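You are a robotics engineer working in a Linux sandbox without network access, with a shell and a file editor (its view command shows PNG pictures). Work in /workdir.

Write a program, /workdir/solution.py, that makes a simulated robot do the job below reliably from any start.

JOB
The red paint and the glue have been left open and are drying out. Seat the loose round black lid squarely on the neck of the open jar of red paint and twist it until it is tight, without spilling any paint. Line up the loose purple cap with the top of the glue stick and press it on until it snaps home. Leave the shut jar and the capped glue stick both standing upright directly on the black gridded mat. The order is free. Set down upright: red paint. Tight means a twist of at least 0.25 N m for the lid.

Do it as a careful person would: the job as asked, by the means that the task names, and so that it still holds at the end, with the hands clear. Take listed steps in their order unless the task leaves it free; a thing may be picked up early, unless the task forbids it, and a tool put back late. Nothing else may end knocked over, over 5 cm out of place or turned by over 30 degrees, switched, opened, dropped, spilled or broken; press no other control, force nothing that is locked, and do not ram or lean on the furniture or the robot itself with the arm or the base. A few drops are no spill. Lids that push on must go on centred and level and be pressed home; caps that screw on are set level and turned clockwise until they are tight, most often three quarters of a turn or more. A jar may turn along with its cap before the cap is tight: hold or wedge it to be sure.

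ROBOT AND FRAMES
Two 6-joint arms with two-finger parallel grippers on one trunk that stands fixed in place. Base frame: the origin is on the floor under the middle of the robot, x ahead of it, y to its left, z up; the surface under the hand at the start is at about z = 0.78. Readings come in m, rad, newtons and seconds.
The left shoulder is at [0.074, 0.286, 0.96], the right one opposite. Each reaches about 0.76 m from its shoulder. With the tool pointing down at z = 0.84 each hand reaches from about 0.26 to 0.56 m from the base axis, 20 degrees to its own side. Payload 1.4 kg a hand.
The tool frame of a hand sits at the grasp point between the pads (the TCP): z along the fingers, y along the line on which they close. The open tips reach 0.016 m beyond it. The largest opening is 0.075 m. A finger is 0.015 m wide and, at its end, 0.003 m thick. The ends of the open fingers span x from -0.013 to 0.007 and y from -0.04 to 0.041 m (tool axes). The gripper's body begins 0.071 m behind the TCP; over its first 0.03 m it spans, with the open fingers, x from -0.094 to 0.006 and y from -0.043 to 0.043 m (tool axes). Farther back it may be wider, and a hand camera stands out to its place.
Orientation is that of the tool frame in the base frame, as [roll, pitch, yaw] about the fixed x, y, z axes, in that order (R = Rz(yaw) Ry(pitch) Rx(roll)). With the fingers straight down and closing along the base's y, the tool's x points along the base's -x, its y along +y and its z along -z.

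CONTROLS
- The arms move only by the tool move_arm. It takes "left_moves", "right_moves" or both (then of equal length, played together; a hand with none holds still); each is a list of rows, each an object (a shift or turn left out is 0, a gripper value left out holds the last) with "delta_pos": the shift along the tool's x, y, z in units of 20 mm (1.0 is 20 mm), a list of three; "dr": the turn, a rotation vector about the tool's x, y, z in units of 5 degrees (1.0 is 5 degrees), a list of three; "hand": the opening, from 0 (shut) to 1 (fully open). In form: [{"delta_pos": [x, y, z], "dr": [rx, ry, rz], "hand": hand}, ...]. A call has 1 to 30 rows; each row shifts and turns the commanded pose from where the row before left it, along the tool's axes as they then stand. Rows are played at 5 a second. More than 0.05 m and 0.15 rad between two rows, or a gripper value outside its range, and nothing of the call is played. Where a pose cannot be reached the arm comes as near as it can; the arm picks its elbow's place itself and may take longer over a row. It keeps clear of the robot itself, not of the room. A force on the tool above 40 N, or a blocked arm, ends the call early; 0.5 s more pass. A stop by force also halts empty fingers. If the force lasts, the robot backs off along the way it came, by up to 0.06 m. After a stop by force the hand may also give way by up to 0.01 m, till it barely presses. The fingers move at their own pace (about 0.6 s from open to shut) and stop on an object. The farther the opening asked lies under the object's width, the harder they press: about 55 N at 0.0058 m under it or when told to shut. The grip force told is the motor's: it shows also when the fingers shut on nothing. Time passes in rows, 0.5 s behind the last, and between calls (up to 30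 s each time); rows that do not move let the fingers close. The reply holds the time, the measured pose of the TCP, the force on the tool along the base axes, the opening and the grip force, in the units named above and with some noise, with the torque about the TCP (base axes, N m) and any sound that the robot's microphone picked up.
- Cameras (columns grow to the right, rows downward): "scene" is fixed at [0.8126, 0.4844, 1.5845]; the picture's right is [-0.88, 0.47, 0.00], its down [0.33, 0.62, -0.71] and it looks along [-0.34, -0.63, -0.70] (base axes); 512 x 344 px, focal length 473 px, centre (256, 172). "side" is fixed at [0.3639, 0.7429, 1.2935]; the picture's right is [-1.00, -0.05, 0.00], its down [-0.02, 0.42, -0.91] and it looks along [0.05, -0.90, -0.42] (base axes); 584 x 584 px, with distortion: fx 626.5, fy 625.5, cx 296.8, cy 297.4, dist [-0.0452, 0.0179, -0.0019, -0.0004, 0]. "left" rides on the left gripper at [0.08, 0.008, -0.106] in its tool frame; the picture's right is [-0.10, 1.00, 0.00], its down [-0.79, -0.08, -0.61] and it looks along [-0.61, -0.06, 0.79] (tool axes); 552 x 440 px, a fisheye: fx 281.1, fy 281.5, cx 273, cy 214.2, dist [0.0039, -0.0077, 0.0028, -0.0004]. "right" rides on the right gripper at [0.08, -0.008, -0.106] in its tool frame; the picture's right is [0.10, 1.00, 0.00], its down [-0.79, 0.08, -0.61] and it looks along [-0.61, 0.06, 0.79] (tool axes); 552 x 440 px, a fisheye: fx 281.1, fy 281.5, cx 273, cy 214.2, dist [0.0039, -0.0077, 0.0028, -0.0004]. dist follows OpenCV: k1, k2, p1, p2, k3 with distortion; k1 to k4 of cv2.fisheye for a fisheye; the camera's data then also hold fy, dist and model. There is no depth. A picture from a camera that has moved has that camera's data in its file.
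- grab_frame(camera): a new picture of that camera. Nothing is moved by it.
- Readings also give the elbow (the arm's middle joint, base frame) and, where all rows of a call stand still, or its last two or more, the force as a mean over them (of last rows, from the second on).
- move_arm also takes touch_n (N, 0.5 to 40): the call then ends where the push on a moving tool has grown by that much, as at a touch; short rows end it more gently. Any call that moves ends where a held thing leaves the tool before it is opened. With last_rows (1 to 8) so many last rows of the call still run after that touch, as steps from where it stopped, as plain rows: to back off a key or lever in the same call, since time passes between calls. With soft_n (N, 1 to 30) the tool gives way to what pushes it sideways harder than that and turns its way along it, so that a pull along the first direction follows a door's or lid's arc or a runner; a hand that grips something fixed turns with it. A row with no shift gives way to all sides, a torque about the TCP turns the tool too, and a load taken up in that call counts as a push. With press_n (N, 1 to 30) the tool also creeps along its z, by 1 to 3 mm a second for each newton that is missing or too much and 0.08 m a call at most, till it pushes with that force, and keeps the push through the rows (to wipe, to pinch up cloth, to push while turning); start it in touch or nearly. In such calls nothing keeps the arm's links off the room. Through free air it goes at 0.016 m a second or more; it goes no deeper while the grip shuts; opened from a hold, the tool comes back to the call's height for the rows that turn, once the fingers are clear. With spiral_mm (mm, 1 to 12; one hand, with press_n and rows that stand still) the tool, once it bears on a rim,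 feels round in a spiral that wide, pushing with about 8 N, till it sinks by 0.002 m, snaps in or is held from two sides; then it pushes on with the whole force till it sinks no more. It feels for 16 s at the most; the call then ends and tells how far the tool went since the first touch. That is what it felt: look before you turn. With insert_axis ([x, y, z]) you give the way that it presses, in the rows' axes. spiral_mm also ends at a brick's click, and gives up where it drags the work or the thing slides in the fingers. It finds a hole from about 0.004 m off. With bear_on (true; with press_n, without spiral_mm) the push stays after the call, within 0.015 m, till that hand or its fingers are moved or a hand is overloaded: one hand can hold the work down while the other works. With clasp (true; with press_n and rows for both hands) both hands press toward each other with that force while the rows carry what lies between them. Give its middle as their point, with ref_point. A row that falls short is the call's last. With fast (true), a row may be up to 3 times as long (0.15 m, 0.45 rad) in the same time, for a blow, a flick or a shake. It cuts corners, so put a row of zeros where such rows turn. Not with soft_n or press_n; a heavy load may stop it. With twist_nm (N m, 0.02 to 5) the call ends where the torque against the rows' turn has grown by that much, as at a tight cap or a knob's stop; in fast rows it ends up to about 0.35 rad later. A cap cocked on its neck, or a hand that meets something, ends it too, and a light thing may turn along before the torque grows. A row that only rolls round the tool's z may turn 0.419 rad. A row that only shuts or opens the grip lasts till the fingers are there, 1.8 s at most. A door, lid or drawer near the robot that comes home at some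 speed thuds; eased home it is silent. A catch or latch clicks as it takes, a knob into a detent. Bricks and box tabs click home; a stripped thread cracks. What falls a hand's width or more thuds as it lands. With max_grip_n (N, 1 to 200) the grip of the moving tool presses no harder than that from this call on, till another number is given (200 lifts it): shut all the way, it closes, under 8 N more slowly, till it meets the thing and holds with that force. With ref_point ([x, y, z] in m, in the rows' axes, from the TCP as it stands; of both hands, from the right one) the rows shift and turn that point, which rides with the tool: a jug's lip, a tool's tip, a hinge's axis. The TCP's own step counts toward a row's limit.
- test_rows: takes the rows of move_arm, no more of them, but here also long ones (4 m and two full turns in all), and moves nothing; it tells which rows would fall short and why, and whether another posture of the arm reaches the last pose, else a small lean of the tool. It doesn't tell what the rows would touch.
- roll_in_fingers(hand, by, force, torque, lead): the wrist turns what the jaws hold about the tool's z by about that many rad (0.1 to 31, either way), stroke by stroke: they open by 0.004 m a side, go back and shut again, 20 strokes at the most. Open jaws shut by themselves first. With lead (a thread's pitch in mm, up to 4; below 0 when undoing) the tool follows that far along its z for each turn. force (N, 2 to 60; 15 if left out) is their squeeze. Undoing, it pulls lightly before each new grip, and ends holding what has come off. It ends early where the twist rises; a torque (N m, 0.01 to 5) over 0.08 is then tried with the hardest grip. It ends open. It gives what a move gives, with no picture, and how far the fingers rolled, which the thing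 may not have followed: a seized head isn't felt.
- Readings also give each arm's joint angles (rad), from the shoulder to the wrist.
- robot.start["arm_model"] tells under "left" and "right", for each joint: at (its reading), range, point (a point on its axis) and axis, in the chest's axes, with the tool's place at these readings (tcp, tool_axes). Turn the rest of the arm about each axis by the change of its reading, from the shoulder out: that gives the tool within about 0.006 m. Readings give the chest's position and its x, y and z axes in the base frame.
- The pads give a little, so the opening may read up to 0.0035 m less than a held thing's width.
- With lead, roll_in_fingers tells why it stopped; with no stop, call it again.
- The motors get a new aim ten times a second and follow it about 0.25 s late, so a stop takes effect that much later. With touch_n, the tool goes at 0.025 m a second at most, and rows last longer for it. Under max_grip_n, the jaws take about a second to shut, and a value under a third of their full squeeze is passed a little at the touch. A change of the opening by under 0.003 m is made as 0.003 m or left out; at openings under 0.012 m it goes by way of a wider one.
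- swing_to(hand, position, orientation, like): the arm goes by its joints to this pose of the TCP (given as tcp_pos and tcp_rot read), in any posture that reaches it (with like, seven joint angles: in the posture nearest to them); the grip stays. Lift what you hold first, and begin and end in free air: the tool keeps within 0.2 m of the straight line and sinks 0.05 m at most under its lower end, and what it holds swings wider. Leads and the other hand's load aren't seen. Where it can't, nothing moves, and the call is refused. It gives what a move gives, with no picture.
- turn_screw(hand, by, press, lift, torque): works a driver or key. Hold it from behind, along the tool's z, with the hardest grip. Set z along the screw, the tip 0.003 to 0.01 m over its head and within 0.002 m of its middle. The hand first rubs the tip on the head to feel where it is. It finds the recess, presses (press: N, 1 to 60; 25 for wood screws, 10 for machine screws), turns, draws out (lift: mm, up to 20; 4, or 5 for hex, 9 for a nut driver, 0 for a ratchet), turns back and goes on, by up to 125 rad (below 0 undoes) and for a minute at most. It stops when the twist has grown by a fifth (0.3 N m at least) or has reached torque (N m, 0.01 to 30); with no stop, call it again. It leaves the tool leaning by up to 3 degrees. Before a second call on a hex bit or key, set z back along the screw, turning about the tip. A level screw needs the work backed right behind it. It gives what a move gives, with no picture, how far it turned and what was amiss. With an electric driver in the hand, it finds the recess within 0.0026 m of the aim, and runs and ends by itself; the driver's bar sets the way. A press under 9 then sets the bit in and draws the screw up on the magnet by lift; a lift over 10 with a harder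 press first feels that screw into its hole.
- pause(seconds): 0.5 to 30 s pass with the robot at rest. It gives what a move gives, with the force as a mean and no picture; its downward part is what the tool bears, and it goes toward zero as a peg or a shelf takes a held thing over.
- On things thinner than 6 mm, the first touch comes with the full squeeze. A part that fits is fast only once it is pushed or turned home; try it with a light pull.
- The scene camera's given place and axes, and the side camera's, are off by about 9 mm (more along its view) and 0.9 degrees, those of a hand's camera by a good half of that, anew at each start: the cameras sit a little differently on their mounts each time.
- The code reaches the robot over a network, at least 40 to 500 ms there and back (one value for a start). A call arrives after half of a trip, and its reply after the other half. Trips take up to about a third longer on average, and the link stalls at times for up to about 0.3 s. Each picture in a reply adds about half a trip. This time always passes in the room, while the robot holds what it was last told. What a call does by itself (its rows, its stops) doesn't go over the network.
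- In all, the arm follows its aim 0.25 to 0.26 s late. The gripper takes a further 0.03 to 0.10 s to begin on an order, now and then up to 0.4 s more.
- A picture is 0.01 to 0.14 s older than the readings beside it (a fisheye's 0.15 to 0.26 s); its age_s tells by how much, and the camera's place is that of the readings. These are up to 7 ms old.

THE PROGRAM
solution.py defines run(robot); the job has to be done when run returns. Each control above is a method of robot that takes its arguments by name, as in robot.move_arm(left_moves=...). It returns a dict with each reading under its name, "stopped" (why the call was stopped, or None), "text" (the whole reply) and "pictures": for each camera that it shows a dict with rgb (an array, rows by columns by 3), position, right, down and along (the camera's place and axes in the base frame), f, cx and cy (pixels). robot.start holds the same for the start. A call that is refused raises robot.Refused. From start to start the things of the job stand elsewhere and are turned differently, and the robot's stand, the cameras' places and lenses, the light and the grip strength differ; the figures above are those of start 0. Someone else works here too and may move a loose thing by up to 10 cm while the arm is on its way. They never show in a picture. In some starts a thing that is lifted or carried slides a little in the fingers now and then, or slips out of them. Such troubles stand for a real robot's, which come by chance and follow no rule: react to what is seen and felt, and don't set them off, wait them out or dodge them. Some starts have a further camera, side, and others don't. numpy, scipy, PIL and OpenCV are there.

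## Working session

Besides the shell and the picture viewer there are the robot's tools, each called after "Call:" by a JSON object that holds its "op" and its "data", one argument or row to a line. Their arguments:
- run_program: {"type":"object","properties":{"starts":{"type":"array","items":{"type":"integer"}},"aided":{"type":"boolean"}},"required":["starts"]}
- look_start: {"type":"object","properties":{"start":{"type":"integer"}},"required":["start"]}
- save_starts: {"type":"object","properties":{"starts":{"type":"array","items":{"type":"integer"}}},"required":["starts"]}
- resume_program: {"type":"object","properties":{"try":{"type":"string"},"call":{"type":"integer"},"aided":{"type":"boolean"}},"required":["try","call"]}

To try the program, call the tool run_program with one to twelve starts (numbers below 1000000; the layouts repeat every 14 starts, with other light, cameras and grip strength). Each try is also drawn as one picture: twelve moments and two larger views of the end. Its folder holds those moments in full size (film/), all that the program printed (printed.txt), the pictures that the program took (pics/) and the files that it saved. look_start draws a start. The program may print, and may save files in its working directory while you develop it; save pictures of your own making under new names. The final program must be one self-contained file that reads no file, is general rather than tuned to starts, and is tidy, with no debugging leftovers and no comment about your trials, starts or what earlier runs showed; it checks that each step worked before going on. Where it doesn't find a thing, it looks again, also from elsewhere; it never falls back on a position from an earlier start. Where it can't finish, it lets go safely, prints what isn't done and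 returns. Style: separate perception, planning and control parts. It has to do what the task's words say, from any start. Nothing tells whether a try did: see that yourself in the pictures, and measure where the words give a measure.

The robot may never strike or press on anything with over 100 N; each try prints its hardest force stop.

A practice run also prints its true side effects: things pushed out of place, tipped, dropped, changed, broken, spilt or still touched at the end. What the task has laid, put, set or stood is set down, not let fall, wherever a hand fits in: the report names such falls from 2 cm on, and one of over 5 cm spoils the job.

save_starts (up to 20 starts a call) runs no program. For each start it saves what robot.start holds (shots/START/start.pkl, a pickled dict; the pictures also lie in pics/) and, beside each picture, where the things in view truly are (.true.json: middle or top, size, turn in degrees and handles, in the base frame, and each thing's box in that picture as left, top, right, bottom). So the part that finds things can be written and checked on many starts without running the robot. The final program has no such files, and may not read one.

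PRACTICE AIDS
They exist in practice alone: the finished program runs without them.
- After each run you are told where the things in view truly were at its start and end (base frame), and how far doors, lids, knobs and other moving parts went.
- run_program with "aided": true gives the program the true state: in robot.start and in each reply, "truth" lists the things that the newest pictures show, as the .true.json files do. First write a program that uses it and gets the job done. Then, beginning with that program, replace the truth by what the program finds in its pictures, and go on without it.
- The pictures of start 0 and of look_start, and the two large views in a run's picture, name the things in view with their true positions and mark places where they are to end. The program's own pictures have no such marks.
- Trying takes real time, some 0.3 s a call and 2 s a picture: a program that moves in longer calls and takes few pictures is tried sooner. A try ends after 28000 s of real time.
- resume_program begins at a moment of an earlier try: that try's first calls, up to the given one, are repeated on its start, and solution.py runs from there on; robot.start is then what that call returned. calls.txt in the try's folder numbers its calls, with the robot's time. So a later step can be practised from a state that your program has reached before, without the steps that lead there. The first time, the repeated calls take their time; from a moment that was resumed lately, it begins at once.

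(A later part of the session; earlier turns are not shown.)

Call:
{"op": "run_program", "data": {
  "starts": [9,10,11,14,15,16,17,18],
  "aided": true
}}

```text
start 9: the program ran to its end; ended at 550 s after 287 calls; force stops 0; side effects: none; picture: runs/021_start9/film.png
truly, at the start (base frame, m): brick red paint jar middle [0.45, 0.078, 0.809], turned 96.0 degrees; glass craft mat top [0.695, -0.05, 0.786], turned -90.0 degrees; glue stick middle [0.473, -0.186, 0.82], turned -60.0 degrees; glue stick cap middle [0.43, -0.2, 0.793], turned -90.0 degrees; brown crayon twist knob middle [0.547, -0.194, 0.794], turned to 1260.0 degrees (shut 0.0, open 1260.0); brown crayon middle [0.579, -0.154, 0.794], turned -129.0 degrees; blank grey board middle [0.565, 0.43, 0.781], turned -93.0 degrees; brown crayon stick middle [0.613, -0.112, 0.794], slid to 0.028 (shut 0.0, open 0.028); lid middle [0.43, 0.15, 0.786], turned -90.0 degrees; paste spreader middle [0.575, 0.55, 0.784], turned -12.0 degrees; glazed brick panel middle [0.575, 0.28, 0.782], turned -85.0 degrees; wet paste panel middle [0.57, -0.375, 0.782], turned -96.0 degrees; brown crayon cap middle [0.68, -0.24, 0.806], turned -90.0 degrees
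truly, at the end (base frame, m): brick red paint jar middle [0.583, 0.134, 0.815], turned 49.0 degrees; glass craft mat top [0.695, -0.05, 0.786], turned -90.0 degrees; glue stick middle [0.565, -0.243, 0.826], turned -69.0 degrees; glue stick cap middle [0.565, -0.243, 0.862], turned -99.0 degrees; blank grey board middle [0.565, 0.43, 0.781], turned -93.0 degrees; wet paste panel middle [0.57, -0.375, 0.782], turned -96.0 degrees; paste spreader middle [0.575, 0.55, 0.784], turned -12.0 degrees; glazed brick panel middle [0.575, 0.28, 0.782], turned -85.0 degrees; brown crayon twist knob middle [0.547, -0.194, 0.794], turned to 1260.0 degrees (shut 0.0, open 1260.0); heat tool switch middle [0.645, -0.591, 0.84], slid to -0.0 (shut 0.0, open 0.014); blank grey board middle [0.655, 0.435, 0.781], turned -86.0 degrees; heat tool middle [0.649, -0.574, 0.807], turned -102.0 degrees; lid middle [0.583, 0.134, 0.841], turned -10.0 degrees; brown crayon middle [0.579, -0.154, 0.794], turned -129.0 degrees; backing board middle [0.67, 0.295, 0.781], turned -94.0 degrees; brown crayon cap middle [0.68, -0.24, 0.806], turned -90.0 degrees
truly, parts that move: brown crayon twist knob turns from 0 (shut) to 1260 (open) degrees: 1260 at the start, 1260 to 1260 on the way, 1260 at the end; brown crayon stick slides from 0 (shut) to 28 (open) mm: 28 at the start, 28 to 28 on the way, 28 at the end; heat tool switch slides from 0 (shut) to 14 (open) mm: -0 at the start, -0 to -0 on the way, -0 at the end; white crayon twist knob turns from 0 (shut) to 1260 (open) degrees: 630 at the start, 630 to 630 on the way, 630 at the end; black crayon twist knob turns from 0 (shut) to 1260 (open) degrees: 630 at the start, 630 to 630 on the way, 630 at the end
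Setback: the lid is not where it was.
Done: jar and glue stick are shut and stand on the mat.

start 10: the program ran to its end; ended at 495 s after 257 calls; force stops 0; side effects: none; picture: runs/021_start10/film.png
truly, at the start (base frame, m): brick red paint jar middle [0.439, -0.016, 0.809], turned -107.0 degrees; glass craft mat top [0.695, 0.0, 0.786], turned -90.0 degrees; glue stick middle [0.479, -0.13, 0.82], turned -132.0 degrees; glue stick cap middle [0.43, -0.15, 0.793], turned -90.0 degrees; lid middle [0.43, 0.2, 0.786], turned -90.0 degrees; brown crayon twist knob middle [0.547, -0.144, 0.794], turned to 1260.0 degrees (shut 0.0, open 1260.0); brown crayon middle [0.579, -0.104, 0.794], turned -129.0 degrees; wet paste panel middle [0.57, -0.325, 0.782], turned -96.0 degrees; brown crayon stick middle [0.613, -0.062, 0.794], slid to 0.028 (shut 0.0, open 0.028); brown crayon cap middle [0.68, -0.19, 0.806], turned -90.0 degrees
truly, at the end (base frame, m): brick red paint jar middle [0.579, 0.185, 0.815], turned -133.0 degrees; glass craft mat top [0.695, 0.0, 0.786], turned -90.0 degrees; glue stick middle [0.568, -0.183, 0.826], turned -141.0 degrees; blank grey board middle [0.565, 0.48, 0.781], turned -93.0 degrees; glazed brick panel middle [0.575, 0.33, 0.782], turned -85.0 degrees; wet paste panel middle [0.57, -0.325, 0.782], turned -96.0 degrees; glue stick cap middle [0.568, -0.183, 0.862], turned -99.0 degrees; heat tool switch middle [0.645, -0.541, 0.84], slid to -0.0 (shut 0.0, open 0.014); lid middle [0.579, 0.185, 0.841], turned -50.0 degrees; paste spreader middle [0.575, 0.6, 0.784], turned -12.0 degrees; heat tool middle [0.649, -0.524, 0.807], turned -102.0 degrees; blank grey board middle [0.655, 0.485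, 0.781], turned -86.0 degrees; backing board middle [0.67, 0.345, 0.781], turned -94.0 degrees; brown crayon twist knob middle [0.547, -0.144, 0.794], turned to 1260.0 degrees (shut 0.0, open 1260.0)
truly, parts that move: brown crayon twist knob turns from 0 (shut) to 1260 (open) degrees: 1260 at the start, 1260 to 1260 on the way, 1260 at the end; brown crayon stick slides from 0 (shut) to 28 (open) mm: 28 at the start, 28 to 28 on the way, 28 at the end; heat tool switch slides from 0 (shut) to 14 (open) mm: -0 at the start, -0 to -0 on the way, -0 at the end; white crayon twist knob turns from 0 (shut) to 1260 (open) degrees: 630 at the start, 630 to 630 on the way, 630 at the end; black crayon twist knob turns from 0 (shut) to 1260 (open) degrees: 630 at the start, 630 to 630 on the way, 630 at the end
Done: jar and glue stick are shut and stand on the mat.

start 11: the program ran to its end; ended at 419 s after 222 calls; force stops 0; side effects: none; picture: runs/021_start11/film.png
truly, at the start (base frame, m): brick red paint jar middle [0.41, -0.037, 0.809], turned 153.0 degrees; glass craft mat top [0.695, -0.05, 0.786], turned -90.0 degrees; glue stick middle [0.43, -0.14, 0.82], turned -38.0 degrees; glue stick cap middle [0.43, -0.2, 0.793], turned -90.0 degrees; lid middle [0.43, 0.15, 0.786], turned -90.0 degrees; brown crayon twist knob middle [0.547, -0.194, 0.794], turned to 1260.0 degrees (shut 0.0, open 1260.0); brown crayon middle [0.579, -0.154, 0.794], turned -129.0 degrees; brown crayon stick middle [0.613, -0.112, 0.794], slid to 0.028 (shut 0.0, open 0.028); wet paste panel middle [0.57, -0.375, 0.782], turned -96.0 degrees; brown crayon cap middle [0.68, -0.24, 0.806], turned -90.0 degrees
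truly, at the end (base frame, m): brick red paint jar middle [0.581, 0.128, 0.815], turned 126.0 degrees; glass craft mat top [0.695, -0.05, 0.786], turned -90.0 degrees; glue stick middle [0.568, -0.25, 0.826], turned -56.0 degrees; glue stick cap middle [0.568, -0.25, 0.862], turned -25.0 degrees; blank grey board middle [0.565, 0.43, 0.781], turned -93.0 degrees; wet paste panel middle [0.57, -0.375, 0.782], turned -96.0 degrees; glazed brick panel middle [0.575, 0.28, 0.782], turned -85.0 degrees; brown crayon twist knob middle [0.547, -0.194, 0.794], turned to 1260.0 degrees (shut 0.0, open 1260.0); heat tool switch middle [0.645, -0.591, 0.84], slid to -0.0 (shut 0.0, open 0.014); blank grey board middle [0.655, 0.435, 0.781], turned -86.0 degrees; heat tool middle [0.649, -0.574, 0.807], turned -102.0 degrees; lid middle [0.581, 0.128, 0.842], turned -45.0 degrees; backing board middle [0.67, 0.295, 0.781], turned -94.0 degrees; brown crayon middle [0.579, -0.154, 0.794], turned -129.0 degrees; brown crayon cap middle [0.68, -0.24, 0.806], turned -90.0 degrees
truly, parts that move: brown crayon twist knob turns from 0 (shut) to 1260 (open) degrees: 1260 at the start, 1260 to 1260 on the way, 1260 at the end; brown crayon stick slides from 0 (shut) to 28 (open) mm: 28 at the start, 28 to 28 on the way, 28 at the end; heat tool switch slides from 0 (shut) to 14 (open) mm: -0 at the start, -0 to -0 on the way, -0 at the end; white crayon twist knob turns from 0 (shut) to 1260 (open) degrees: 630 at the start, 630 to 630 on the way, 630 at the end; black crayon twist knob turns from 0 (shut) to 1260 (open) degrees: 630 at the start, 630 to 630 on the way, 630 at the end
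Done: jar and glue stick are shut and stand on the mat.

start 14: the program ran to its end; ended at 411 s after 207 calls; force stops 0; side effects: none; picture: runs/021_start14/film.png
truly, at the start (base frame, m): brick red paint jar middle [0.373, -0.089, 0.809], turned 8.0 degrees; glass craft mat top [0.695, -0.1, 0.786], turned -90.0 degrees; glue stick middle [0.354, -0.172, 0.82], turned 173.0 degrees; glue stick cap middle [0.43, -0.25, 0.793], turned -90.0 degrees; lid middle [0.43, 0.1, 0.786], turned -90.0 degrees; brown crayon twist knob middle [0.547, -0.244, 0.794], turned to 1260.0 degrees (shut 0.0, open 1260.0); brown crayon middle [0.579, -0.204, 0.794], turned -129.0 degrees; brown crayon stick middle [0.613, -0.162, 0.794], slid to 0.028 (shut 0.0, open 0.028); wet paste panel middle [0.57, -0.425, 0.782], turned -96.0 degrees; brown crayon cap middle [0.68, -0.29, 0.806], turned -90.0 degrees; glazed brick panel middle [0.575, 0.23, 0.782], turned -85.0 degrees
truly, at the end (base frame, m): brick red paint jar middle [0.588, -0.085, 0.815], turned -55.0 degrees; glass craft mat top [0.695, -0.1, 0.786], turned -90.0 degrees; glue stick middle [0.572, -0.297, 0.826], turned 136.0 degrees; glue stick cap middle [0.572, -0.297, 0.862], turned -111.0 degrees; wet paste panel middle [0.57, -0.425, 0.782], turned -96.0 degrees; blank grey board middle [0.565, 0.38, 0.781], turned -93.0 degrees; paste spreader middle [0.575, 0.5, 0.784], turned -12.0 degrees; brown crayon twist knob middle [0.547, -0.244, 0.794], turned to 1260.0 degrees (shut 0.0, open 1260.0); glazed brick panel middle [0.575, 0.23, 0.782], turned -85.0 degrees; brown crayon middle [0.579, -0.204, 0.794], turned -129.0 degrees; blank grey board middle [0.655, 0.385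, 0.781], turned -86.0 degrees; heat tool switch middle [0.645, -0.641, 0.84], slid to -0.0 (shut 0.0, open 0.014); brown crayon cap middle [0.68, -0.29, 0.806], turned -90.0 degrees; heat tool middle [0.649, -0.624, 0.807], turned -102.0 degrees; brown crayon stick middle [0.613, -0.162, 0.794], slid to 0.028 (shut 0.0, open 0.028); backing board middle [0.67, 0.245, 0.781], turned -94.0 degrees
truly, parts that move: brown crayon twist knob turns from 0 (shut) to 1260 (open) degrees: 1260 at the start, 1260 to 1260 on the way, 1260 at the end; brown crayon stick slides from 0 (shut) to 28 (open) mm: 28 at the start, 28 to 28 on the way, 28 at the end; heat tool switch slides from 0 (shut) to 14 (open) mm: -0 at the start, -0 to -0 on the way, -0 at the end; white crayon twist knob turns from 0 (shut) to 1260 (open) degrees: 630 at the start, 630 to 630 on the way, 630 at the end
Done: jar and glue stick are shut and stand on the mat.

start 15: the program ran to its end; ended at 487 s after 241 calls; force stops 0; side effects: none; picture: runs/021_start15/film.png
truly, at the start (base frame, m): brick red paint jar middle [0.403, -0.006, 0.809], turned 116.0 degrees; glass craft mat top [0.645, -0.05, 0.786], turned -90.0 degrees; glue stick middle [0.426, -0.149, 0.82], turned -133.0 degrees; glue stick cap middle [0.38, -0.2, 0.793], turned -90.0 degrees; brown crayon twist knob middle [0.497, -0.194, 0.794], turned to 1260.0 degrees (shut 0.0, open 1260.0); blank grey board middle [0.515, 0.43, 0.781], turned -93.0 degrees; brown crayon middle [0.529, -0.154, 0.794], turned -129.0 degrees; paste spreader middle [0.525, 0.55, 0.784], turned -12.0 degrees; brown crayon stick middle [0.563, -0.112, 0.794], slid to 0.028 (shut 0.0, open 0.028); glazed brick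 panel middle [0.525, 0.28, 0.782], turned -85.0 degrees; lid middle [0.38, 0.15, 0.786], turned -90.0 degrees; wet paste panel middle [0.52, -0.375, 0.782], turned -96.0 degrees; blank grey board middle [0.605, 0.435, 0.781], turned -86.0 degrees; brown crayon cap middle [0.63, -0.24, 0.806], turned -90.0 degrees; backing board middle [0.62, 0.295, 0.781], turned -94.0 degrees
truly, at the end (base frame, m): brick red paint jar middle [0.53, -0.111, 0.815], turned 42.0 degrees; glass craft mat top [0.645, -0.05, 0.786], turned -90.0 degrees; glue stick middle [0.521, -0.242, 0.826], turned -149.0 degrees; glue stick cap middle [0.521, -0.242, 0.862], turned -118.0 degrees; blank grey board middle [0.515, 0.43, 0.781], turned -93.0 degrees; wet paste panel middle [0.52, -0.375, 0.782], turned -96.0 degrees; paste spreader middle [0.525, 0.55, 0.784], turned -12.0 degrees; glazed brick panel middle [0.525, 0.28, 0.782], turned -85.0 degrees; heat tool switch middle [0.595, -0.591, 0.84], slid to -0.0 (shut 0.0, open 0.014); blank grey board middle [0.605, 0.435, 0.781], turned -86.0 degrees; brown crayon twist knob middle [0.507, -0.199, 0.794], turned to 1260.0 degrees (shut 0.0, open 1260.0); heat tool middle [0.599, -0.574, 0.807], turned -102.0 degrees; backing board middle [0.62, 0.295, 0.781], turned -94.0 degrees; brown crayon cap middle [0.63, -0.24, 0.806], turned -90.0 degrees; brown crayon middle [0.538, -0.157, 0.794], turned 144.0 degrees; lid middle [0.53, -0.111, 0.841], turned -92.0 degrees
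truly, parts that move: brown crayon twist knob turns from 0 (shut) to 1260 (open) degrees: 1260 at the start, 1260 to 1260 on the way, 1260 at the end; brown crayon stick slides from 0 (shut) to 28 (open) mm: 28 at the start, 28 to 28 on the way, 28 at the end; heat tool switch slides from 0 (shut) to 14 (open) mm: -0 at the start, -0 to -0 on the way, -0 at the end; white crayon twist knob turns from 0 (shut) to 1260 (open) degrees: 630 at the start, 630 to 630 on the way, 630 at the end; press crank turns from -10 (shut) to 739 (open) degrees: 0 at the start, 0 to 0 on the way, 0 at the end; red crayon twist knob turns from 0 (shut) to 1260 (open) degrees: 630 at the start, 630 to 630 on the way, 630 at the end
Done: jar and glue stick are shut and stand on the mat.

start 16: the program ran to its end; ended at 552 s after 294 calls; force stops 0; side effects: glue stick tipped; paint red/cap is still touched; picture: runs/021_start16/film.png
truly, at the start (base frame, m): brick red paint jar middle [0.353, 0.047, 0.809], turned -171.0 degrees; glass craft mat top [0.695, -0.05, 0.786], turned -90.0 degrees; glue stick middle [0.423, -0.16, 0.82], turned 68.0 degrees; lid middle [0.43, 0.15, 0.786], turned -90.0 degrees; glue stick cap middle [0.43, -0.2, 0.793], turned -90.0 degrees; brown crayon twist knob middle [0.547, -0.194, 0.794], turned to 1260.0 degrees (shut 0.0, open 1260.0); brown crayon middle [0.579, -0.154, 0.794], turned -129.0 degrees; brown crayon stick middle [0.613, -0.112, 0.794], slid to 0.028 (shut 0.0, open 0.028); glazed brick panel middle [0.575, 0.28, 0.782], turned -85.0 degrees
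truly, at the end (base frame, m): brick red paint jar middle [0.353, 0.045, 0.809], turned -170.0 degrees; glass craft mat top [0.695, -0.05, 0.786], turned -90.0 degrees; glue stick middle [0.279, -0.186, 0.792], turned 120.0 degrees; lid middle [0.374, 0.157, 0.805], turned -91.0 degrees; glazed brick panel middle [0.575, 0.28, 0.782], turned -85.0 degrees; glue stick cap middle [0.31, -0.168, 0.792], turned -61.0 degrees; backing board middle [0.67, 0.295, 0.781], turned -94.0 degrees; wet paste panel middle [0.57, -0.375, 0.782], turned -96.0 degrees; blank grey board middle [0.565, 0.43, 0.781], turned -93.0 degrees; brown crayon stick middle [0.613, -0.112, 0.794], slid to 0.028 (shut 0.0, open 0.028); brown crayon middle [0.579, -0.154, 0.794], turned -129.0 degrees; glass craft mat middle [0.695, -0.05, 0.783], turned -90.0 degrees; brown crayon twist knob middle [0.547, -0.194, 0.794], turned to 1260.0 degrees (shut 0.0, open 1260.0); heat tool switch middle [0.645, -0.591, 0.84], slid to -0.0 (shut 0.0, open 0.014); blank grey board middle [0.655, 0.435, 0.781], turned -86.0 degrees; heat tool middle [0.649, -0.574, 0.807], turned -102.0 degrees
truly, parts that move: brown crayon twist knob turns from 0 (shut) to 1260 (open) degrees: 1260 at the start, 1260 to 1260 on the way, 1260 at the end; brown crayon stick slides from 0 (shut) to 28 (open) mm: 28 at the start, 28 to 28 on the way, 28 at the end; heat tool switch slides from 0 (shut) to 14 (open) mm: -0 at the start, -0 to -0 on the way, -0 at the end; white crayon twist knob turns from 0 (shut) to 1260 (open) degrees: 630 at the start, 630 to 630 on the way, 630 at the end; black crayon twist knob turns from 0 (shut) to 1260 (open) degrees: 630 at the start, 630 to 630 on the way, 630 at the end; green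 crayon twist knob turns from 0 (shut) to 1260 (open) degrees: 630 at the start, 630 to 630 on the way, 630 at the end; yellow crayon twist knob turns from 0 (shut) to 1260 (open) degrees: 630 at the start, 630 to 630 on the way, 630 at the end; red crayon twist knob turns from 0 (shut) to 1260 (open) degrees: 630 at the start, 630 to 630 on the way, 630 at the end
solution.py:793: RuntimeWarning: invalid value encountered in scalar divide
  shoulder = np.angle(span / (upper + fore * np.exp(1j * elbow)))
CRASH ^^
  File "solution.py", line 1076, in route
    path = np.concatenate([np.linspace(a, b, 2 + int(np.abs(b - a).max() / 0.04))[1:] for a, b in zip(corners, corners[1:])])
                                                 ~~~^^^^^^^^^^^^^^^^^^^^^^^^^^^^
ValueError: cannot convert float NaN to integer

Setback: the right arm stopped: stopped in row 6 (right hand): the arm was blocked; the commanded pose is now the measured one.
Setback while clearing the hands: there is no clear way for the cap.
Setback while clearing the hands: the right arm refused a move: row 1 steps farther than a row can; nothing moved.
Setback while clearing the hands: the right arm refused a move: row 1 steps farther than a row can; nothing moved.
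Setback while clearing the hands: the cap is not where it was.
Setback: the glue stick is nowhere to be seen.
Setback: the glue stick is nowhere to be seen.
Setback: the lid does not go onto the paint jar.
Setback while clearing the hands: the place for the lid is taken.
Setback while clearing the hands: the place for the lid is taken.
Setback while clearing the hands: the place for the lid is taken.
Setback while clearing the hands: the place for the lid is taken.

start 17: the program ran to its end; ended at 501 s after 226 calls; force stops 0; side effects: none; picture: runs/021_start17/film.png
truly, at the start (base frame, m): brick red paint jar middle [0.337, -0.041, 0.809], turned -170.0 degrees; glass craft mat top [0.645, -0.05, 0.786], turned -90.0 degrees; glue stick middle [0.375, -0.126, 0.82], turned 72.0 degrees; glue stick cap middle [0.38, -0.2, 0.793], turned -90.0 degrees; lid middle [0.38, 0.15, 0.786], turned -90.0 degrees; brown crayon twist knob middle [0.497, -0.194, 0.794], turned to 1260.0 degrees (shut 0.0, open 1260.0); brown crayon middle [0.529, -0.154, 0.794], turned -129.0 degrees; brown crayon stick middle [0.563, -0.112, 0.794], slid to 0.028 (shut 0.0, open 0.028); wet paste panel middle [0.52, -0.375, 0.782], turned -96.0 degrees; glazed brick panel middle [0.525, 0.28, 0.782], turned -85.0 degrees; brown crayon cap middle [0.63, -0.24, 0.806], turned -90.0 degrees
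truly, at the end (base frame, m): brick red paint jar middle [0.531, 0.109, 0.815], turned 166.0 degrees; glass craft mat top [0.645, -0.05, 0.786], turned -90.0 degrees; glue stick middle [0.519, -0.24, 0.826], turned 51.0 degrees; glue stick cap middle [0.519, -0.24, 0.862], turned -40.0 degrees; blank grey board middle [0.515, 0.43, 0.781], turned -93.0 degrees; wet paste panel middle [0.52, -0.375, 0.782], turned -96.0 degrees; paste spreader middle [0.525, 0.55, 0.784], turned -12.0 degrees; glazed brick panel middle [0.525, 0.28, 0.782], turned -85.0 degrees; heat tool switch middle [0.595, -0.591, 0.84], slid to -0.0 (shut 0.0, open 0.014); blank grey board middle [0.605, 0.435, 0.781], turned -86.0 degrees; brown crayon twist knob middle [0.497, -0.194, 0.794], turned to 1260.0 degrees (shut 0.0, open 1260.0); heat tool middle [0.599, -0.574, 0.807], turned -102.0 degrees; backing board middle [0.62, 0.295, 0.781], turned -94.0 degrees; brown crayon middle [0.529, -0.154, 0.794], turned -129.0 degrees; brown crayon cap middle [0.63, -0.24, 0.806], turned -90.0 degrees; lid middle [0.531, 0.109, 0.841], turned -51.0 degrees
truly, parts that move: brown crayon twist knob turns from 0 (shut) to 1260 (open) degrees: 1260 at the start, 1260 to 1260 on the way, 1260 at the end; brown crayon stick slides from 0 (shut) to 28 (open) mm: 28 at the start, 28 to 28 on the way, 28 at the end; heat tool switch slides from 0 (shut) to 14 (open) mm: -0 at the start, -0 to -0 on the way, -0 at the end; white crayon twist knob turns from 0 (shut) to 1260 (open) degrees: 630 at the start, 630 to 630 on the way, 630 at the end; press crank turns from -10 (shut) to 739 (open) degrees: 0 at the start, 0 to 0 on the way, 0 at the end
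Setback: the right hand does not get round the paint jar.
Done: jar and glue stick are shut and stand on the mat.

start 18: the program ran to its end; ended at 412 s after 244 calls; force stops 0; side effects: none; picture: runs/021_start18/film.png
truly, at the start (base frame, m): brick red paint jar middle [0.471, -0.02, 0.809], turned -17.0 degrees; glass craft mat top [0.695, -0.05, 0.786], turned -90.0 degrees; glue stick middle [0.382, 0.002, 0.82], turned 47.0 degrees; glue stick cap middle [0.43, -0.2, 0.793], turned -90.0 degrees; lid middle [0.43, 0.15, 0.786], turned -90.0 degrees; brown crayon twist knob middle [0.547, -0.194, 0.794], turned to 1260.0 degrees (shut 0.0, open 1260.0); brown crayon middle [0.579, -0.154, 0.794], turned -129.0 degrees; brown crayon stick middle [0.613, -0.112, 0.794], slid to 0.028 (shut 0.0, open 0.028); wet paste panel middle [0.57, -0.375, 0.782], turned -96.0 degrees; glazed brick panel middle [0.575, 0.28, 0.782], turned -85.0 degrees
truly, at the end (base frame, m): brick red paint jar middle [0.584, 0.042, 0.815], turned -65.0 degrees; glass craft mat top [0.695, -0.05, 0.786], turned -90.0 degrees; glue stick middle [0.563, 0.141, 0.826], turned 72.0 degrees; blank grey board middle [0.565, 0.43, 0.781], turned -93.0 degrees; wet paste panel middle [0.57, -0.375, 0.782], turned -96.0 degrees; paste spreader middle [0.575, 0.55, 0.784], turned -12.0 degrees; glazed brick panel middle [0.575, 0.28, 0.782], turned -85.0 degrees; heat tool switch middle [0.645, -0.591, 0.84], slid to -0.0 (shut 0.0, open 0.014); brown crayon twist knob middle [0.547, -0.194, 0.794], turned to 1260.0 degrees (shut 0.0, open 1260.0); glue stick cap middle [0.563, 0.141, 0.862], turned -36.0 degrees; blank grey board middle [0.655, 0.435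, 0.781], turned -86.0 degrees; heat tool middle [0.649, -0.574, 0.807], turned -102.0 degrees; backing board middle [0.67, 0.295, 0.781], turned -94.0 degrees; brown crayon middle [0.579, -0.154, 0.794], turned -129.0 degrees; brown crayon cap middle [0.68, -0.24, 0.806], turned -90.0 degrees
truly, parts that move: brown crayon twist knob turns from 0 (shut) to 1260 (open) degrees: 1260 at the start, 1260 to 1260 on the way, 1260 at the end; brown crayon stick slides from 0 (shut) to 28 (open) mm: 28 at the start, 28 to 28 on the way, 28 at the end; heat tool switch slides from 0 (shut) to 14 (open) mm: -0 at the start, -0 to -0 on the way, -0 at the end; white crayon twist knob turns from 0 (shut) to 1260 (open) degrees: 630 at the start, 630 to 630 on the way, 630 at the end; black crayon twist knob turns from 0 (shut) to 1260 (open) degrees: 630 at the start, 630 to 630 on the way, 630 at the end
Done: jar and glue stick are shut and stand on the mat.
```

```bash
cd /workdir; sed -n '/cap_glue/,$p' runs/021_start16/dev.txt | cut -c1-230 | head -120
```

```text
> 22 cap_glue
> 22 find glue stick cap
  = 22 transfer (right 0.663 1.619 [ 0.43 -0.14  0.84] 0.410) 0.1s
> 22 reach right cap 0.017 1.619 0.663 0.045
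  look 24 r lock 1.1/0.4 | jar +30/57/84/56 e[-2.1 4.5 -0.1] | stick +98/71/87/87 e[-0.2 0.6 0.2] | lid +25/100/69/77 e[-0.8 4.3 0.3] | cap +62/95/92/100 e[-0.2 0.9 -1.0]
  look 26 r nolock | jar +32/74/82/52 e[-1.8 4.9 0.1] | stick +75/49/60/78 e[-0.2 1.7 0.2] | lid -12/52/65/56 | cap +70/77/90/100 e[-0.1 0.8 -0.9]
  settle 5 [0.6 2.2 -3.5] -> [-0.9 -0.4 1.6 -0.2 -0.0 -0.1]
> 31 take right cap
  look 35 r lock 3.6/0.7 | stick +43/47/48/44 e[0.2 0.7 -0.0] | lid -0/0/67/30 | cap* 33>38 e[0.6 0.7 -1.0]
> 35 bring right [ 0.43 -0.14  0.88] 0.410
> 37 lower_onto right glue stick 0.410
  look 38 r lock 1.5/0.2 | jar +112/72/87/100 e[0.4 3.2 -1.6] | stick +133/75/91/100 e[-0.6 -0.1 0.8] | lid +51/100/90/100 e[1.3 5.0 -1.0] | cap* 28>38 e[1.2 1.0 -0.5]
  settle 1 [0.8 1.1 -0.5] -> [0.6 0.1 -0.2 0.1 -0.0 -0.2]
  look 41 r lock 0.9/0.1 | jar +115/72/88/100 e[0.4 2.8 -1.5] | stick +136/77/88/100 e[-0.2 0.1 0.4] | lid +51/100/90/100 e[1.6 4.9 -1.2] | cap* 27>40 e[1.7 1.5 -0.9]
  settle 8 [1.1 0.4 -0.5] -> [0.4 -0.0 2.2 0.1 -0.1 -0.0]
  look 52 r lock 0.9/0.1 | jar +108/65/86/100 e[-0.0 2.5 -1.0] | stick +118/82/93/80 e[-0.6 0.1 0.4] | lid +52/100/88/100 e[1.4 6.0 -1.0] | cap* 17>21 e[0.8 1.5 -0.5]
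  bear 53 8 z 70.2 [2.8 1.8 6.6] gap 21.8
  bear 54 0 z 71.4 [-1.6 -0.3  0.7] gap 21.8
  = 54 press_cap False 0.0s
> 55 lower_onto right glue stick 0.410
  look 56 r lock 0.7/0.1 | jar +112/70/87/100 e[-0.1 2.8 -1.3] | stick +130/77/90/95 e[-0.7 0.0 0.5] | lid +52/100/89/100 e[1.3 5.6 -1.2] | cap* 26>35 e[0.7 1.2 -0.5]
  settle 2 [-0.5 1.3 0.0] -> [-0.4 -0.4 -0.9 -0.4 -0.2 -0.2]
  look 60 r lock 0.8/0.1 | jar +112/70/88/100 e[0.4 3.1 -1.6] | stick +148/82/90/100 e[-0.5 0.1 0.6] | lid +51/100/90/100 e[1.6 4.9 -1.2] | cap* 31>28 e[1.0 1.3 -0.7] t0/1
  settle 7 [0.5 0.4 -0.6] -> [0.2 0.1 0.8 0.1 0.1 -0.0]
  look 70 r lock 0.3/0.1 | jar +115/69/87/100 e[0.5 4.0 -1.4] | stick +118/82/93/80 e[-0.7 0.0 0.6] | lid +52/100/88/100 e[1.6 6.0 -1.1] | cap* 14>22 e[0.9 0.7 -0.5]
  bear 71 8 z 70.0 [0.6 0.5 6.1] gap 21.8
  bear 72 13 z 67.8 [ 1.2 -0.2 11.1] gap 21.8
  bear 73 0 z 71.0 [ 0.  -0.9  1.2] gap 21.8
  = 73 press_cap False 0.0s
> 74 lower_onto right glue stick 0.410
  look 75 r lock 0.3/0.1 | jar +115/71/88/100 e[0.2 3.0 -1.3] | stick +130/76/90/95 e[-1.2 -0.1 0.9] | lid +52/100/89/100 e[1.6 5.9 -1.3] | cap* 26>29 e[1.0 1.2 -1.0]
  settle 2 [0.5 -0.0 2.0] -> [-0.2 -0.7 -0.0 -0.1 0.1 -0.1]
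  look 79 r lock 0.4/0.1 | jar +106/65/87/100 e[0.2 2.0 -1.2] | stick +140/79/89/100 e[-0.7 -0.0 0.5] | lid +52/100/90/100 e[1.7 5.3 -1.4] | cap* 19>25 e[0.8 1.1 -0.4]
  settle 8 [1.0 0.0 0.2] -> [-0.7 0.2 1.5 -0.1 0.2 0.0]
  look 90 r lock 0.4/0.1 | jar +103/64/87/100 e[0.5 3.9 -1.5] | stick +112/78/92/80 e[-1.0 -0.2 0.6] | lid +52/100/87/100 e[1.6 5.5 -1.1] | cap* 15>17 e[0.8 1.0 -0.7]
  bear 91 8 z 69.9 [2.5 0.2 6.4] gap 21.8
  bear 92 13 z 68.0 [-0.1  0.4 12.5] gap 21.8
  bear 93 18 z 66.4 [-0.9  0.2 16.1] gap 21.8
  bear 94 0 z 70.9 [-1.3 -1.2  1.1] gap 21.8
  = 94 press_cap False 0.0s
> 95 lower_onto right glue stick 0.410
  look 96 r lock 0.3/0.0 | jar +117/72/87/100 e[0.2 2.6 -1.4] | stick +133/76/90/97 e[-1.1 -0.1 0.6] | lid +51/100/89/100 e[1.7 5.7 -1.4] | cap* 29>31 e[1.3 1.1 -0.7] t1/1
  settle 1 [0.7 -0.3 2.5] -> [0.6 -0.2 1.4 -0.0 -0.4 -0.2]
  look 99 r lock 0.5/0.1 | jar +117/73/88/100 e[0.5 3.4 -1.6] | stick +139/80/89/96 e[-0.7 -0.0 0.5] | lid +52/100/90/100 e[1.6 4.8 -1.1] | cap* 20>29 e[1.3 1.2 -1.2]
  settle 0 [0.0 0.3 -1.1] -> [0.0 0.3 -1.1 0.1 -0.2 0.0]
  look 102 r lock 0.2/0.1 | jar +114/68/86/100 e[0.3 3.1 -1.4] | stick +124/86/93/80 e[0.2 0.8 0.3] | lid +52/100/87/100 e[1.6 5.6 -1.2] | cap* 12>21 e[1.0 1.3 -0.7]
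  bear 103 8 z 69.9 [1.2 0.7 7. ] gap 21.8
  bear 104 13 z 68.3 [ 0.6 -0.7 11.6] gap 21.8
  bear 105 18 z 66.6 [ 1.1  1.1 15.7] gap 21.8
  bear 106 24 z 60.8 [ 0.3  1.1 19.1] gap 21.8
   !! 107 move_arm stopped in row 6 (right hand): the arm was blocked; the commanded pose is now the measured one ['stops so far: 1', 'stopped in row 6 (right hand): the arm was blocked; the commanded pose is now the measured one'
Setback: the right arm stopped: stopped in row 6 (right hand): the arm was blocked; the commanded pose is now the measured one.
> 107 clear_hands
   !! 108 move_arm None ['stops so far: 1']
   !! 109 move_arm None ['stops so far: 1']
> 109 put_back right
   !! 110 move_arm None ['stops so far: 1']
  look 111 r lock 0.8/0.2 | jar +109/69/88/100 e[0.0 3.4 -1.3] | stick +50/37/81/76 e[2.4 1.5 -0.2] t0/8 | lid +52/100/89/100 e[1.5 5.8 -1.2] | cap* 20>35 e[0.7 1.1 -0.5] t3/3
> 111 move cap <22>
  = 111 transfer (right 0.665 None [ 0.34 -0.18  0.78] 0.406) 0.1s
> 111 bring right [ 0.34 -0.18  0.8 ] 0.406
Setback while clearing the hands: there is no clear way for the cap.
> 111 clear_hands
   !! 112 move_arm None ['stops so far: 1']
   !! 113 move_arm None ['stops so far: 1']
> 113 put_back right
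   !! 114 move_arm None ['stops so far: 1']
  look 115 r lock 0.8/0.1 | jar +90/60/86/100 e[0.1 3.1 -1.4] | stick -17/19/33/56 | lid +42/100/89/99 e[1.3 5.0 -0.9] | cap* 26>25 e[0.3 0.8 -1.3] t10/10
> 115 move cap <22>
  = 115 transfer (right 0.665 None [ 0.34 -0.17  0.78] 0.436) 0.0s
> 115 bring right [ 0.34 -0.17  0.8 ] 0.436
   !! 116 move_arm None ['heard: snap', 'stops so far: 1']
> 116 set_down right [ 0.34 -0.17  0.78] 0.436
  look 117 r lock 3.6/1.2 | jar +88/58/88/100 e[-1.1 4.6 -0.8] | stick -13/15/49/57 | lid +25/100/73/57 e[-1.1 5.5 -0.1] | cap* 13>38 SLIP [-3.8 -2.5 -3.3 1.7 -2.6 0.0] e[-5.6 -2.2 -4.2] t12/7
Setback while clearing the hands: the right arm refused a move: row 1 steps farther than a row can; nothing moved.
> 117 clear_hands
   !! 118 move_arm None ['stops so far: 1']
   !! 119 move_arm None ['stops so far: 1']
> 119 put_back right
   !! 120 move_arm None ['stops so far: 1']
  look 121 r lock 1.4/0.1 | jar +80/58/87/100 e[1.3 5.5 -1.3] | stick -0/0/30/34 | lid +23/100/82/48 e[0.1 3.8 -0.0] | cap* 26>34 e[-3.5 -1.5 -3.1] t6/0
> 121 move cap <22>
  = 121 transfer (right 0.611 None [ 0.34 -0.17  0.78] 0.436) 0.0s
> 121 bring right [ 0.34 -0.17  0.8 ] 0.436
   !! 122 move_arm None ['stops so far: 1']
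> 122 set_down right [ 0.34 -0.17  0.78] 0.436
  look 123 r lock 1.3/0.6 | jar +82/55/87/100 e[-0.4 3.9 -1.4] | stick -11/15/41/36 | lid +25/96/78/60 e[-2.0 1.7 -0.6] | cap* 28>39 e[-4.0 -2.3 -4.2] t8/1
   !! 124 move_arm None ['stops so far: 1']
Setback while clearing the hands: the right arm refused a move: row 1 steps farther than a row can; nothing moved.
> 124 clear_hands
   !! 125 move_arm None ['stops so far: 1']
   !! 126 move_arm None ['stops so far: 1']
> 126 put_back right
   !! 127 move_arm None ['stops so far: 1']
  look 128 r lock 2.2/0.2 | jar +91/59/88/100 e[0.0 4.2 -0.9] | stick -13/15/65/51 | lid +29/100/81/67 e[-0.8 2.5 0.1] | cap* 6>32 SLIP [-5.6 -2.3 5.7 4.0 -5.8 0.0] e[-7.3 -3.9 -0.0] t17/17
> 128 move cap <22>
  = 128 transfer (right 0.489 None [ 0.33 -0.14  0.78] 0.536) 0.0s
> 128 bring right [ 0.33 -0.14  0.8 ] 0.536
   !! 129 move_arm None ['stops so far: 1']
> 129 set_down right [ 0.33 -0.14  0.78] 0.536
  look 130 r lock 2.6/0.3 | jar +73/47/87/100 e[0.7 4.3 0.4] | stick -0/0/6/46 | lid -18/95/65/26 | cap* 0>0 e[-4.8 -2.5 -2.0] t2/70
   !! 131 move_arm None ['stops so far: 1']
   !! 132 move_arm None ['stops so far: 1']
> 132 release right
   !! 133 move_arm None ['stops so far: 1']
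   !! 134 move_arm None ['stops so far: 1']
  look 135 r lock 2.1/0.3 | jar +47/58/79/73 e[1.8 5.4 -1.1] | cap -23/30/63/100
Setback while clearing the hands: the cap is not where it was.
> 135 cap_glue
> 135 find glue stick cap
   !! 136 move_arm None ['stops so far: 1']
  look 137 r lock 0.6/0.3 | jar +27/55/80/34 e[-0.1 1.3 -0.3] | lid -11/100/86/15 | cap? -29/62/94/100
   !! 138 move_arm None ['stops so far: 1']
   !! 139 move_arm None ['stops so far: 1']
  look 140 l lock 1.0/0.1 | jar +86/60/74/100 e[-0.1 0.7 0.6] | lid +62/100/97/100 e[0.4 -0.1 0.5] | cap? -11/31/45/100
   !! 141 move_arm None ['stops so far: 1']
  look 142 l lock 0.6/0.1 | jar +60/65/74/76 e[-0.1 0.1 -0.6] | stick? -0/0/9/88 | lid +64/100/96/100 e[0.4 -0.1 0.2] | cap? -10/48/65/72
   !! 143 move_arm None ['stops so far: 1']
  look 144 l lock 0.7/0.1 | jar +45/57/71/70 e[0.9 0.9 -0.9] | stick? -9/13/33/89 | lid +68/100/96/100 e[0.6 0.1 0.5] | cap? -11/39/55/91
   !! 145 move_arm None ['stops so far: 1']
```

View /workdir/runs/021_start16/film.png

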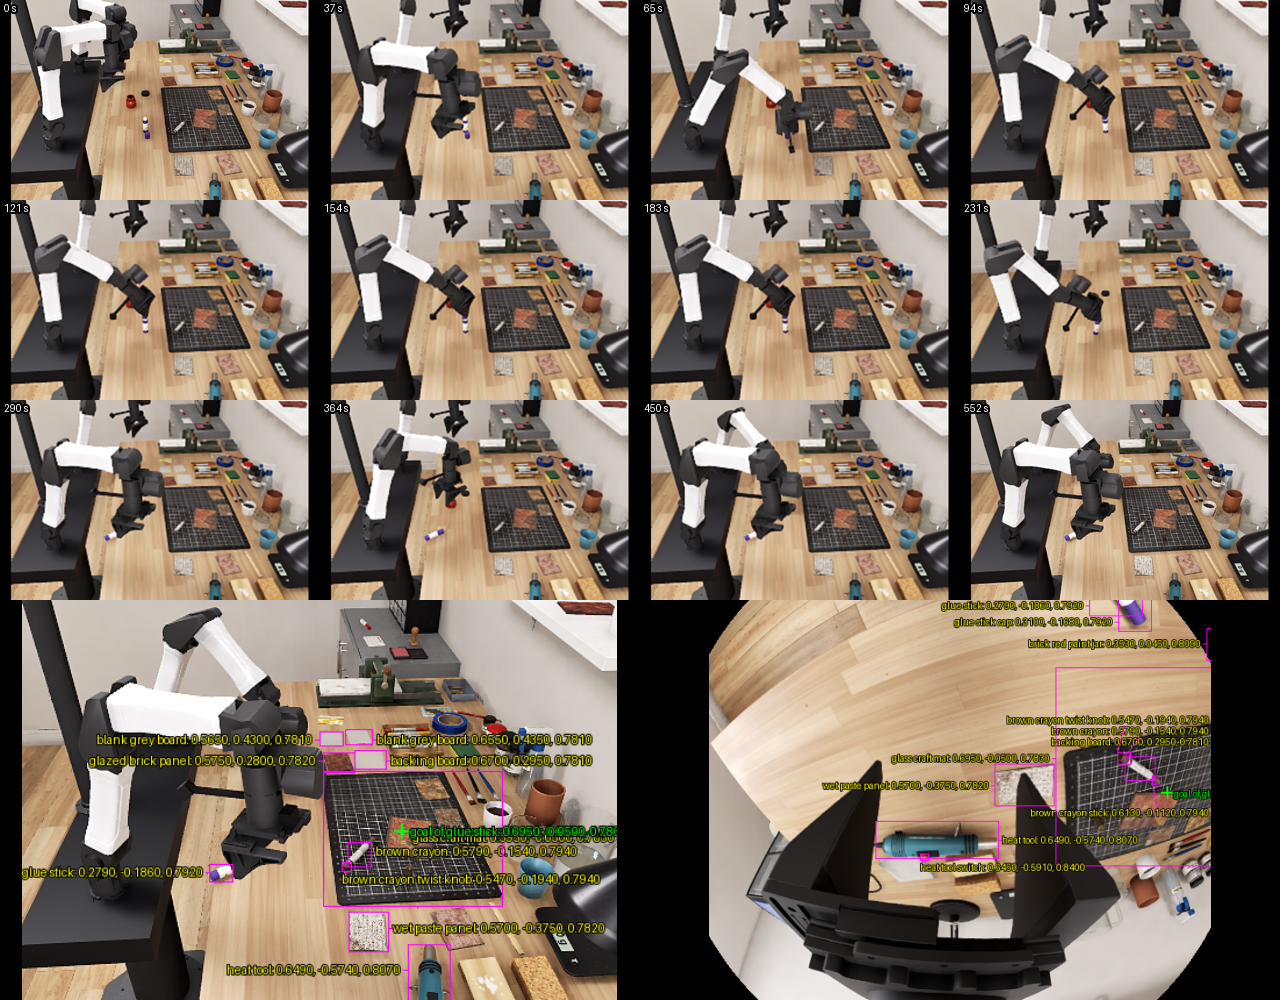

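```bash
cd /workdir && for s in 9 17; do echo "== $s"; grep -B7 -A8 "^Setback" runs/021_start$s/dev.txt | cut -c1-230; done; echo == 15; sed -n '/> .* tighten/,$p' runs/021_start15/dev.txt | cut -c1-200
```

```text
== 9
  look 119 r lock 0.5/0.1 | stick +119/78/95/100 e[-0.5 0.0 1.3]
> 119 seat_lid
> 119 find paint jar lid
  = 119 transfer (left 0.349 -1.175 [0.46 0.07 0.83] -0.517) 0.1s
> 120 reach left lid 0.011 -1.175 0.349 0.067
  look 122 l lock 2.3/0.1 | jar +109/55/73/100 e[0.9 -1.0 -1.8] | stick -10/33/60/40 | lid +101/82/96/100 e[1.1 -0.7 -0.2]
  look 124 l lock 3.6/0.8 | jar +98/45/73/100 e[1.4 -2.3 -2.3] | lid -68/47/93/100
Setback: the lid is not where it was.
> 124 clear_hands
> 129 seat_lid
> 129 find paint jar lid
  look 131 l lock 0.8/0.1 | jar +52/40/80/100 e[0.4 0.3 -0.4] | lid +64/100/95/100 e[1.2 -0.1 -0.7]
  = 131 transfer (left 0.349 -1.177 [0.46 0.07 0.83] -0.521) 0.1s
> 131 reach left lid 0.011 -1.177 0.349 0.067
  look 133 l lock 0.8/0.0 | jar +111/56/74/100 e[1.0 -1.3 -1.9] | stick -10/37/61/35 | lid +101/82/96/100 e[1.1 -0.8 -0.2]
  look 135 l lock 1.9/0.3 | jar +95/43/72/100 e[1.4 -1.5 -1.6] | lid +73/51/93/100 e[1.4 -0.7 -0.1]
== 17
  look 145 r lock 0.9/0.1 | jar +131/83/93/100 e[-1.0 0.3 1.1] | stick +67/80/87/100 e[0.3 -0.1 0.4]
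> 145 tighten
> 145 find paint jar
> 145 reach right paint jar 0.023 -0.698 -0.698 0.075
  look 147 r lock 1.4/0.4 | jar +121/90/91/100 e[0.2 0.3 1.2]
  look 149 r lock 0.6/0.1 | jar +83/78/92/100 e[0.2 0.2 1.3]
  settle 8 [0.1 1.9 -4.3] -> [3.0 0.5 5.4 0.3 -0.3 -0.2]
Setback: the right hand does not get round the paint jar.
> 157 clear_hands
> 162 tighten
> 162 find paint jar
> 162 reach right paint jar 0.023 -0.698 -0.698 0.075
  look 164 r lock 1.4/0.3 | jar +108/81/90/100 e[0.4 0.2 1.3]
  look 166 r lock 2.2/0.3 | jar +76/79/92/100 e[0.5 0.1 0.9]
  settle 8 [1.7 0.9 -4.5] -> [0.2 -0.8 1.9 0.2 0.1 -0.2]
> 175 reach left paint jar 0.058 -0.454 1.065 0.060
== 15
> 179 tighten
> 179 find paint jar
> 181 reach left paint jar 0.023 1.047 -0.698 0.075
  look 183 l lock 1.2/0.4 | jar +110/80/92/100 e[-0.0 0.6 -0.3] | stick +36/67/72/53 e[-0.8 0.3 0.3]
  look 185 l lock 0.6/0.2 | jar +75/77/94/99 e[0.3 0.5 -0.7] | stick -20/65/73/18
  settle 8 [0.8 -1.0 -3.2] -> [-0.4 1.0 1.7 0.1 0.2 -0.0]
> 194 reach right paint jar 0.058 1.292 1.065 0.060
  look 197 r lock 1.3/0.1 | jar +120/41/82/100 e[0.4 4.1 -1.6]
  look 199 r nolock | jar +139/34/84/100 e[-0.9 3.9 -0.8]
  settle 1 [-0.3 1.3 -1.1] -> [0.4 0.4 -0.9 -0.0 0.1 -0.3]
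  = 210 twist 0.706 0.0s
  look 218 l lock 0.9/0.2 | jar +123/86/93/100 e[-0.1 1.1 -0.2] | stick +30/65/72/42 e[-0.5 0.1 0.3]
> 218 find paint jar
> 218 move paint jar <8>
  = 218 transfer (right 0.349 0.722 [ 0.52 -0.1   0.79] 0.410) 0.1s
> 219 reach right paint jar 0.058 0.722 0.349 0.067
  look 221 r lock 0.5/0.1 | jar +118/66/91/100 e[-1.3 -0.0 0.7]
  look 223 r lock 0.6/0.0 | jar +139/62/90/100 e[-1.0 0.1 0.0]
  settle 2 [2.5 2.6 -2.3] -> [0.3 0.2 0.8 0.1 0.0 0.2]
> 225 take right paint jar
  look 229 r lock 0.7/0.1 | jar* 132>129 e[-0.7 -0.1 0.2] t0/1
> 229 bring right [ 0.52 -0.1   0.8 ] 0.410
> 230 set_down right [ 0.52 -0.1   0.79] 0.410
  look 231 r lock 0.2/0.1 | jar* 132>135 e[-0.4 -0.3 -0.0] t0/1 | stick +114/83/80/84 e[-0.7 0.2 0.8]
> 233 release right
  look 236 r lock 0.4/0.1 | jar +115/64/92/100 e[-1.4 -0.6 1.8] | stick +113/79/82/100 e[-0.6 0.0 0.7]
> 236 inspect
  look 238 r lock 1.1/0.1 | jar +62/48/92/100 e[-0.8 -0.0 1.0] | stick +82/78/83/100 e[-0.7 0.1 1.0]
  look 240 r lock 0.4/0.1 | jar +38/66/88/43 e[-0.3 0.0 0.2] | stick +81/79/93/100 e[-0.4 -0.1 0.7]
Done: jar and glue stick are shut and stand on the mat.
END 241
```

```bash
cd /workdir && for d in runs/02[01]_*; do echo "== $d $(grep -m1 transfer $d/dev.txt | cut -c1-50)"; awk '/cap_glue/{f=1} /> .* release/{if(f)exit} f' $d/dev.txt | grep -B1 -E "bear [0-9]+ 8 " | grep -v '^--' | sed -E 's/.*(stick [^|]*).*(cap\*.*)/\1 \2/' | cut -c1-120; done
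```

```text
== runs/020_start5   = 23 transfer (right 0.140 0.103 [ 0.38 -0.17  0
stick +82/82/91/64 e[-0.3 0.6 0.3]  cap* 24>23 e[0.5 0.9 -0.4]
  bear 44 8 z 63.7 [-0.5 -1.4  2.3] gap 22.1
== runs/020_start7   = 22 transfer (right 0.140 0.191 [ 0.4  -0.1   0
stick +84/88/90/64 e[-0.4 0.2 0.6]  cap* 24>21 e[0.2 0.7 -1.2]
  bear 43 8 z 70.5 [-1.5  1.1  6.9] gap 22.2
stick +81/84/90/66 e[-0.4 0.1 0.8]  cap* 15>21 e[0.8 0.6 -0.7]
  bear 58 8 z 70.3 [2.5 1.8 8.6] gap 22.2
stick +83/86/90/65 e[-0.2 0.2 0.7]  cap* 20>21 e[0.2 1.0 -0.7]
  bear 71 8 z 70.4 [-0.1  0.   5.6] gap 22.2
== runs/021_start10   = 22 transfer (right 0.559 0.372 [ 0.48 -0.14  0
stick +103/81/91/78 e[-0.6 -0.4 0.6]  cap* 16>27 e[0.8 0.4 -0.7]
  bear 50 8 z 70.3 [3.1 0.7 8.5] gap 22.3
stick +108/86/92/77 e[-0.2 -0.2 0.0]  cap* 15>24 e[0.6 0.4 -1.1]
  bear 62 8 z 70.3 [1.4 0.4 6.9] gap 22.3
stick +104/83/91/77 e[-0.4 -0.4 0.2]  cap* 20>23 e[0.4 0.2 -0.7]
  bear 78 8 z 70.4 [ 1.5 -0.4  7.2] gap 22.3
stick +106/85/91/77 e[-0.3 -0.4 0.3]  cap* 22>25 e[0.0 0.5 -0.7]
  bear 90 8 z 69.6 [2.  0.3 8.9] gap 22.3
== runs/021_start11   = 22 transfer (right 0.140 -1.054 [ 0.42 -0.14  
stick +85/84/90/66 e[-0.1 0.0 0.0]  cap* 29>28 e[-0.2 0.3 -1.0]
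  bear 42 8 z 70.7 [-4.4 -3.   4.3] gap 22.3
   !! 56 move_arm None ['heard: snap']
  bear 56 8 z 62.8 [-1.8 -0.4  2.2] gap 22.3
== runs/021_start14   = 23 transfer (right 0.140 0.119 [ 0.36 -0.18  0
stick +85/81/90/64 e[-0.2 0.3 0.2]  cap* 24>24 e[0.0 0.3 -0.2]
  bear 42 8 z 64.3 [-1.2 -0.1  2.7] gap 21.9
== runs/021_start15   = 22 transfer (right 0.454 0.618 [ 0.41 -0.14  0
stick +105/85/92/73 e[-0.5 -0.3 0.6]  cap* 23>27 e[-0.2 0.4 -0.5] t0/1
  bear 38 8 z 70.4 [-1.4  0.3  6.3] gap 22.1
stick +105/84/94/74 e[-0.5 -0.3 0.5]  cap* 23>27 e[0.1 0.5 -0.8]
  bear 62 8 z 63.3 [0.4 0.4 4.6] gap 22.1
== runs/021_start16   = 22 transfer (right 0.663 1.619 [ 0.43 -0.14  0
stick +118/82/93/80 e[-0.6 0.1 0.4]  cap* 17>21 e[0.8 1.5 -0.5]
  bear 53 8 z 70.2 [2.8 1.8 6.6] gap 21.8
stick +118/82/93/80 e[-0.7 0.0 0.6]  cap* 14>22 e[0.9 0.7 -0.5]
  bear 71 8 z 70.0 [0.6 0.5 6.1] gap 21.8
stick +112/78/92/80 e[-1.0 -0.2 0.6]  cap* 15>17 e[0.8 1.0 -0.7]
  bear 91 8 z 69.9 [2.5 0.2 6.4] gap 21.8
stick +124/86/93/80 e[0.2 0.8 0.3]  cap* 12>21 e[1.0 1.3 -0.7]
  bear 103 8 z 69.9 [1.2 0.7 7. ] gap 21.8
== runs/021_start17   = 22 transfer (right 0.140 -0.690 [ 0.38 -0.11  
stick +94/86/88/66 e[-0.4 0.2 0.5]  cap* 30>27 e[0.3 0.3 -0.8]
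  bear 40 8 z 63.0 [1.  0.1 2.5] gap 22.0
== runs/021_start18   = 22 transfer (right 0.244 0.222 [ 0.39 -0.01  0
stick +97/86/92/70 e[-0.2 0.2 0.4]  cap* 32>31 e[0.6 0.4 -0.8]
  bear 50 8 z 71.3 [-1.1 -0.4  6.6] gap 22.2
stick +97/86/92/70 e[-0.2 0.3 0.4]  cap* 33>33 e[0.5 0.7 -0.2]
  bear 67 8 z 63.3 [-2.4 -2.2  3.5] gap 22.2
== runs/021_start9   = 22 transfer (right 0.559 0.247 [ 0.48 -0.19  0
stick +106/83/90/81 e[-0.3 -0.1 0.2]  cap* 18>32 e[1.2 0.0 -1.6]
  bear 50 8 z 69.3 [-1.4 -0.2  6.6] gap 22.3
stick +102/81/91/78 e[-0.4 -0.1 0.3]  cap* 17>31 e[1.3 0.8 -1.0]
  bear 68 8 z 69.6 [-1.8 -0.7  5. ] gap 22.3
stick +105/83/90/79 e[0.4 -0.0 0.1]  cap* 13>35 SLIP [-2.7 -0.8 1.9 -0.0 -2.1 0.0] e[-1.9 0.2 0.2] t2/0
  bear 81 8 z 71.4 [-1.8 -0.8  6. ] gap 22.3
stick +108/85/93/77 e[-1.2 -0.3 0.9]  cap* 30>28 e[-2.2 -0.3 0.7] t0/2
  bear 96 8 z 63.7 [-1.3 -0.7  4.7] gap 22.3
```

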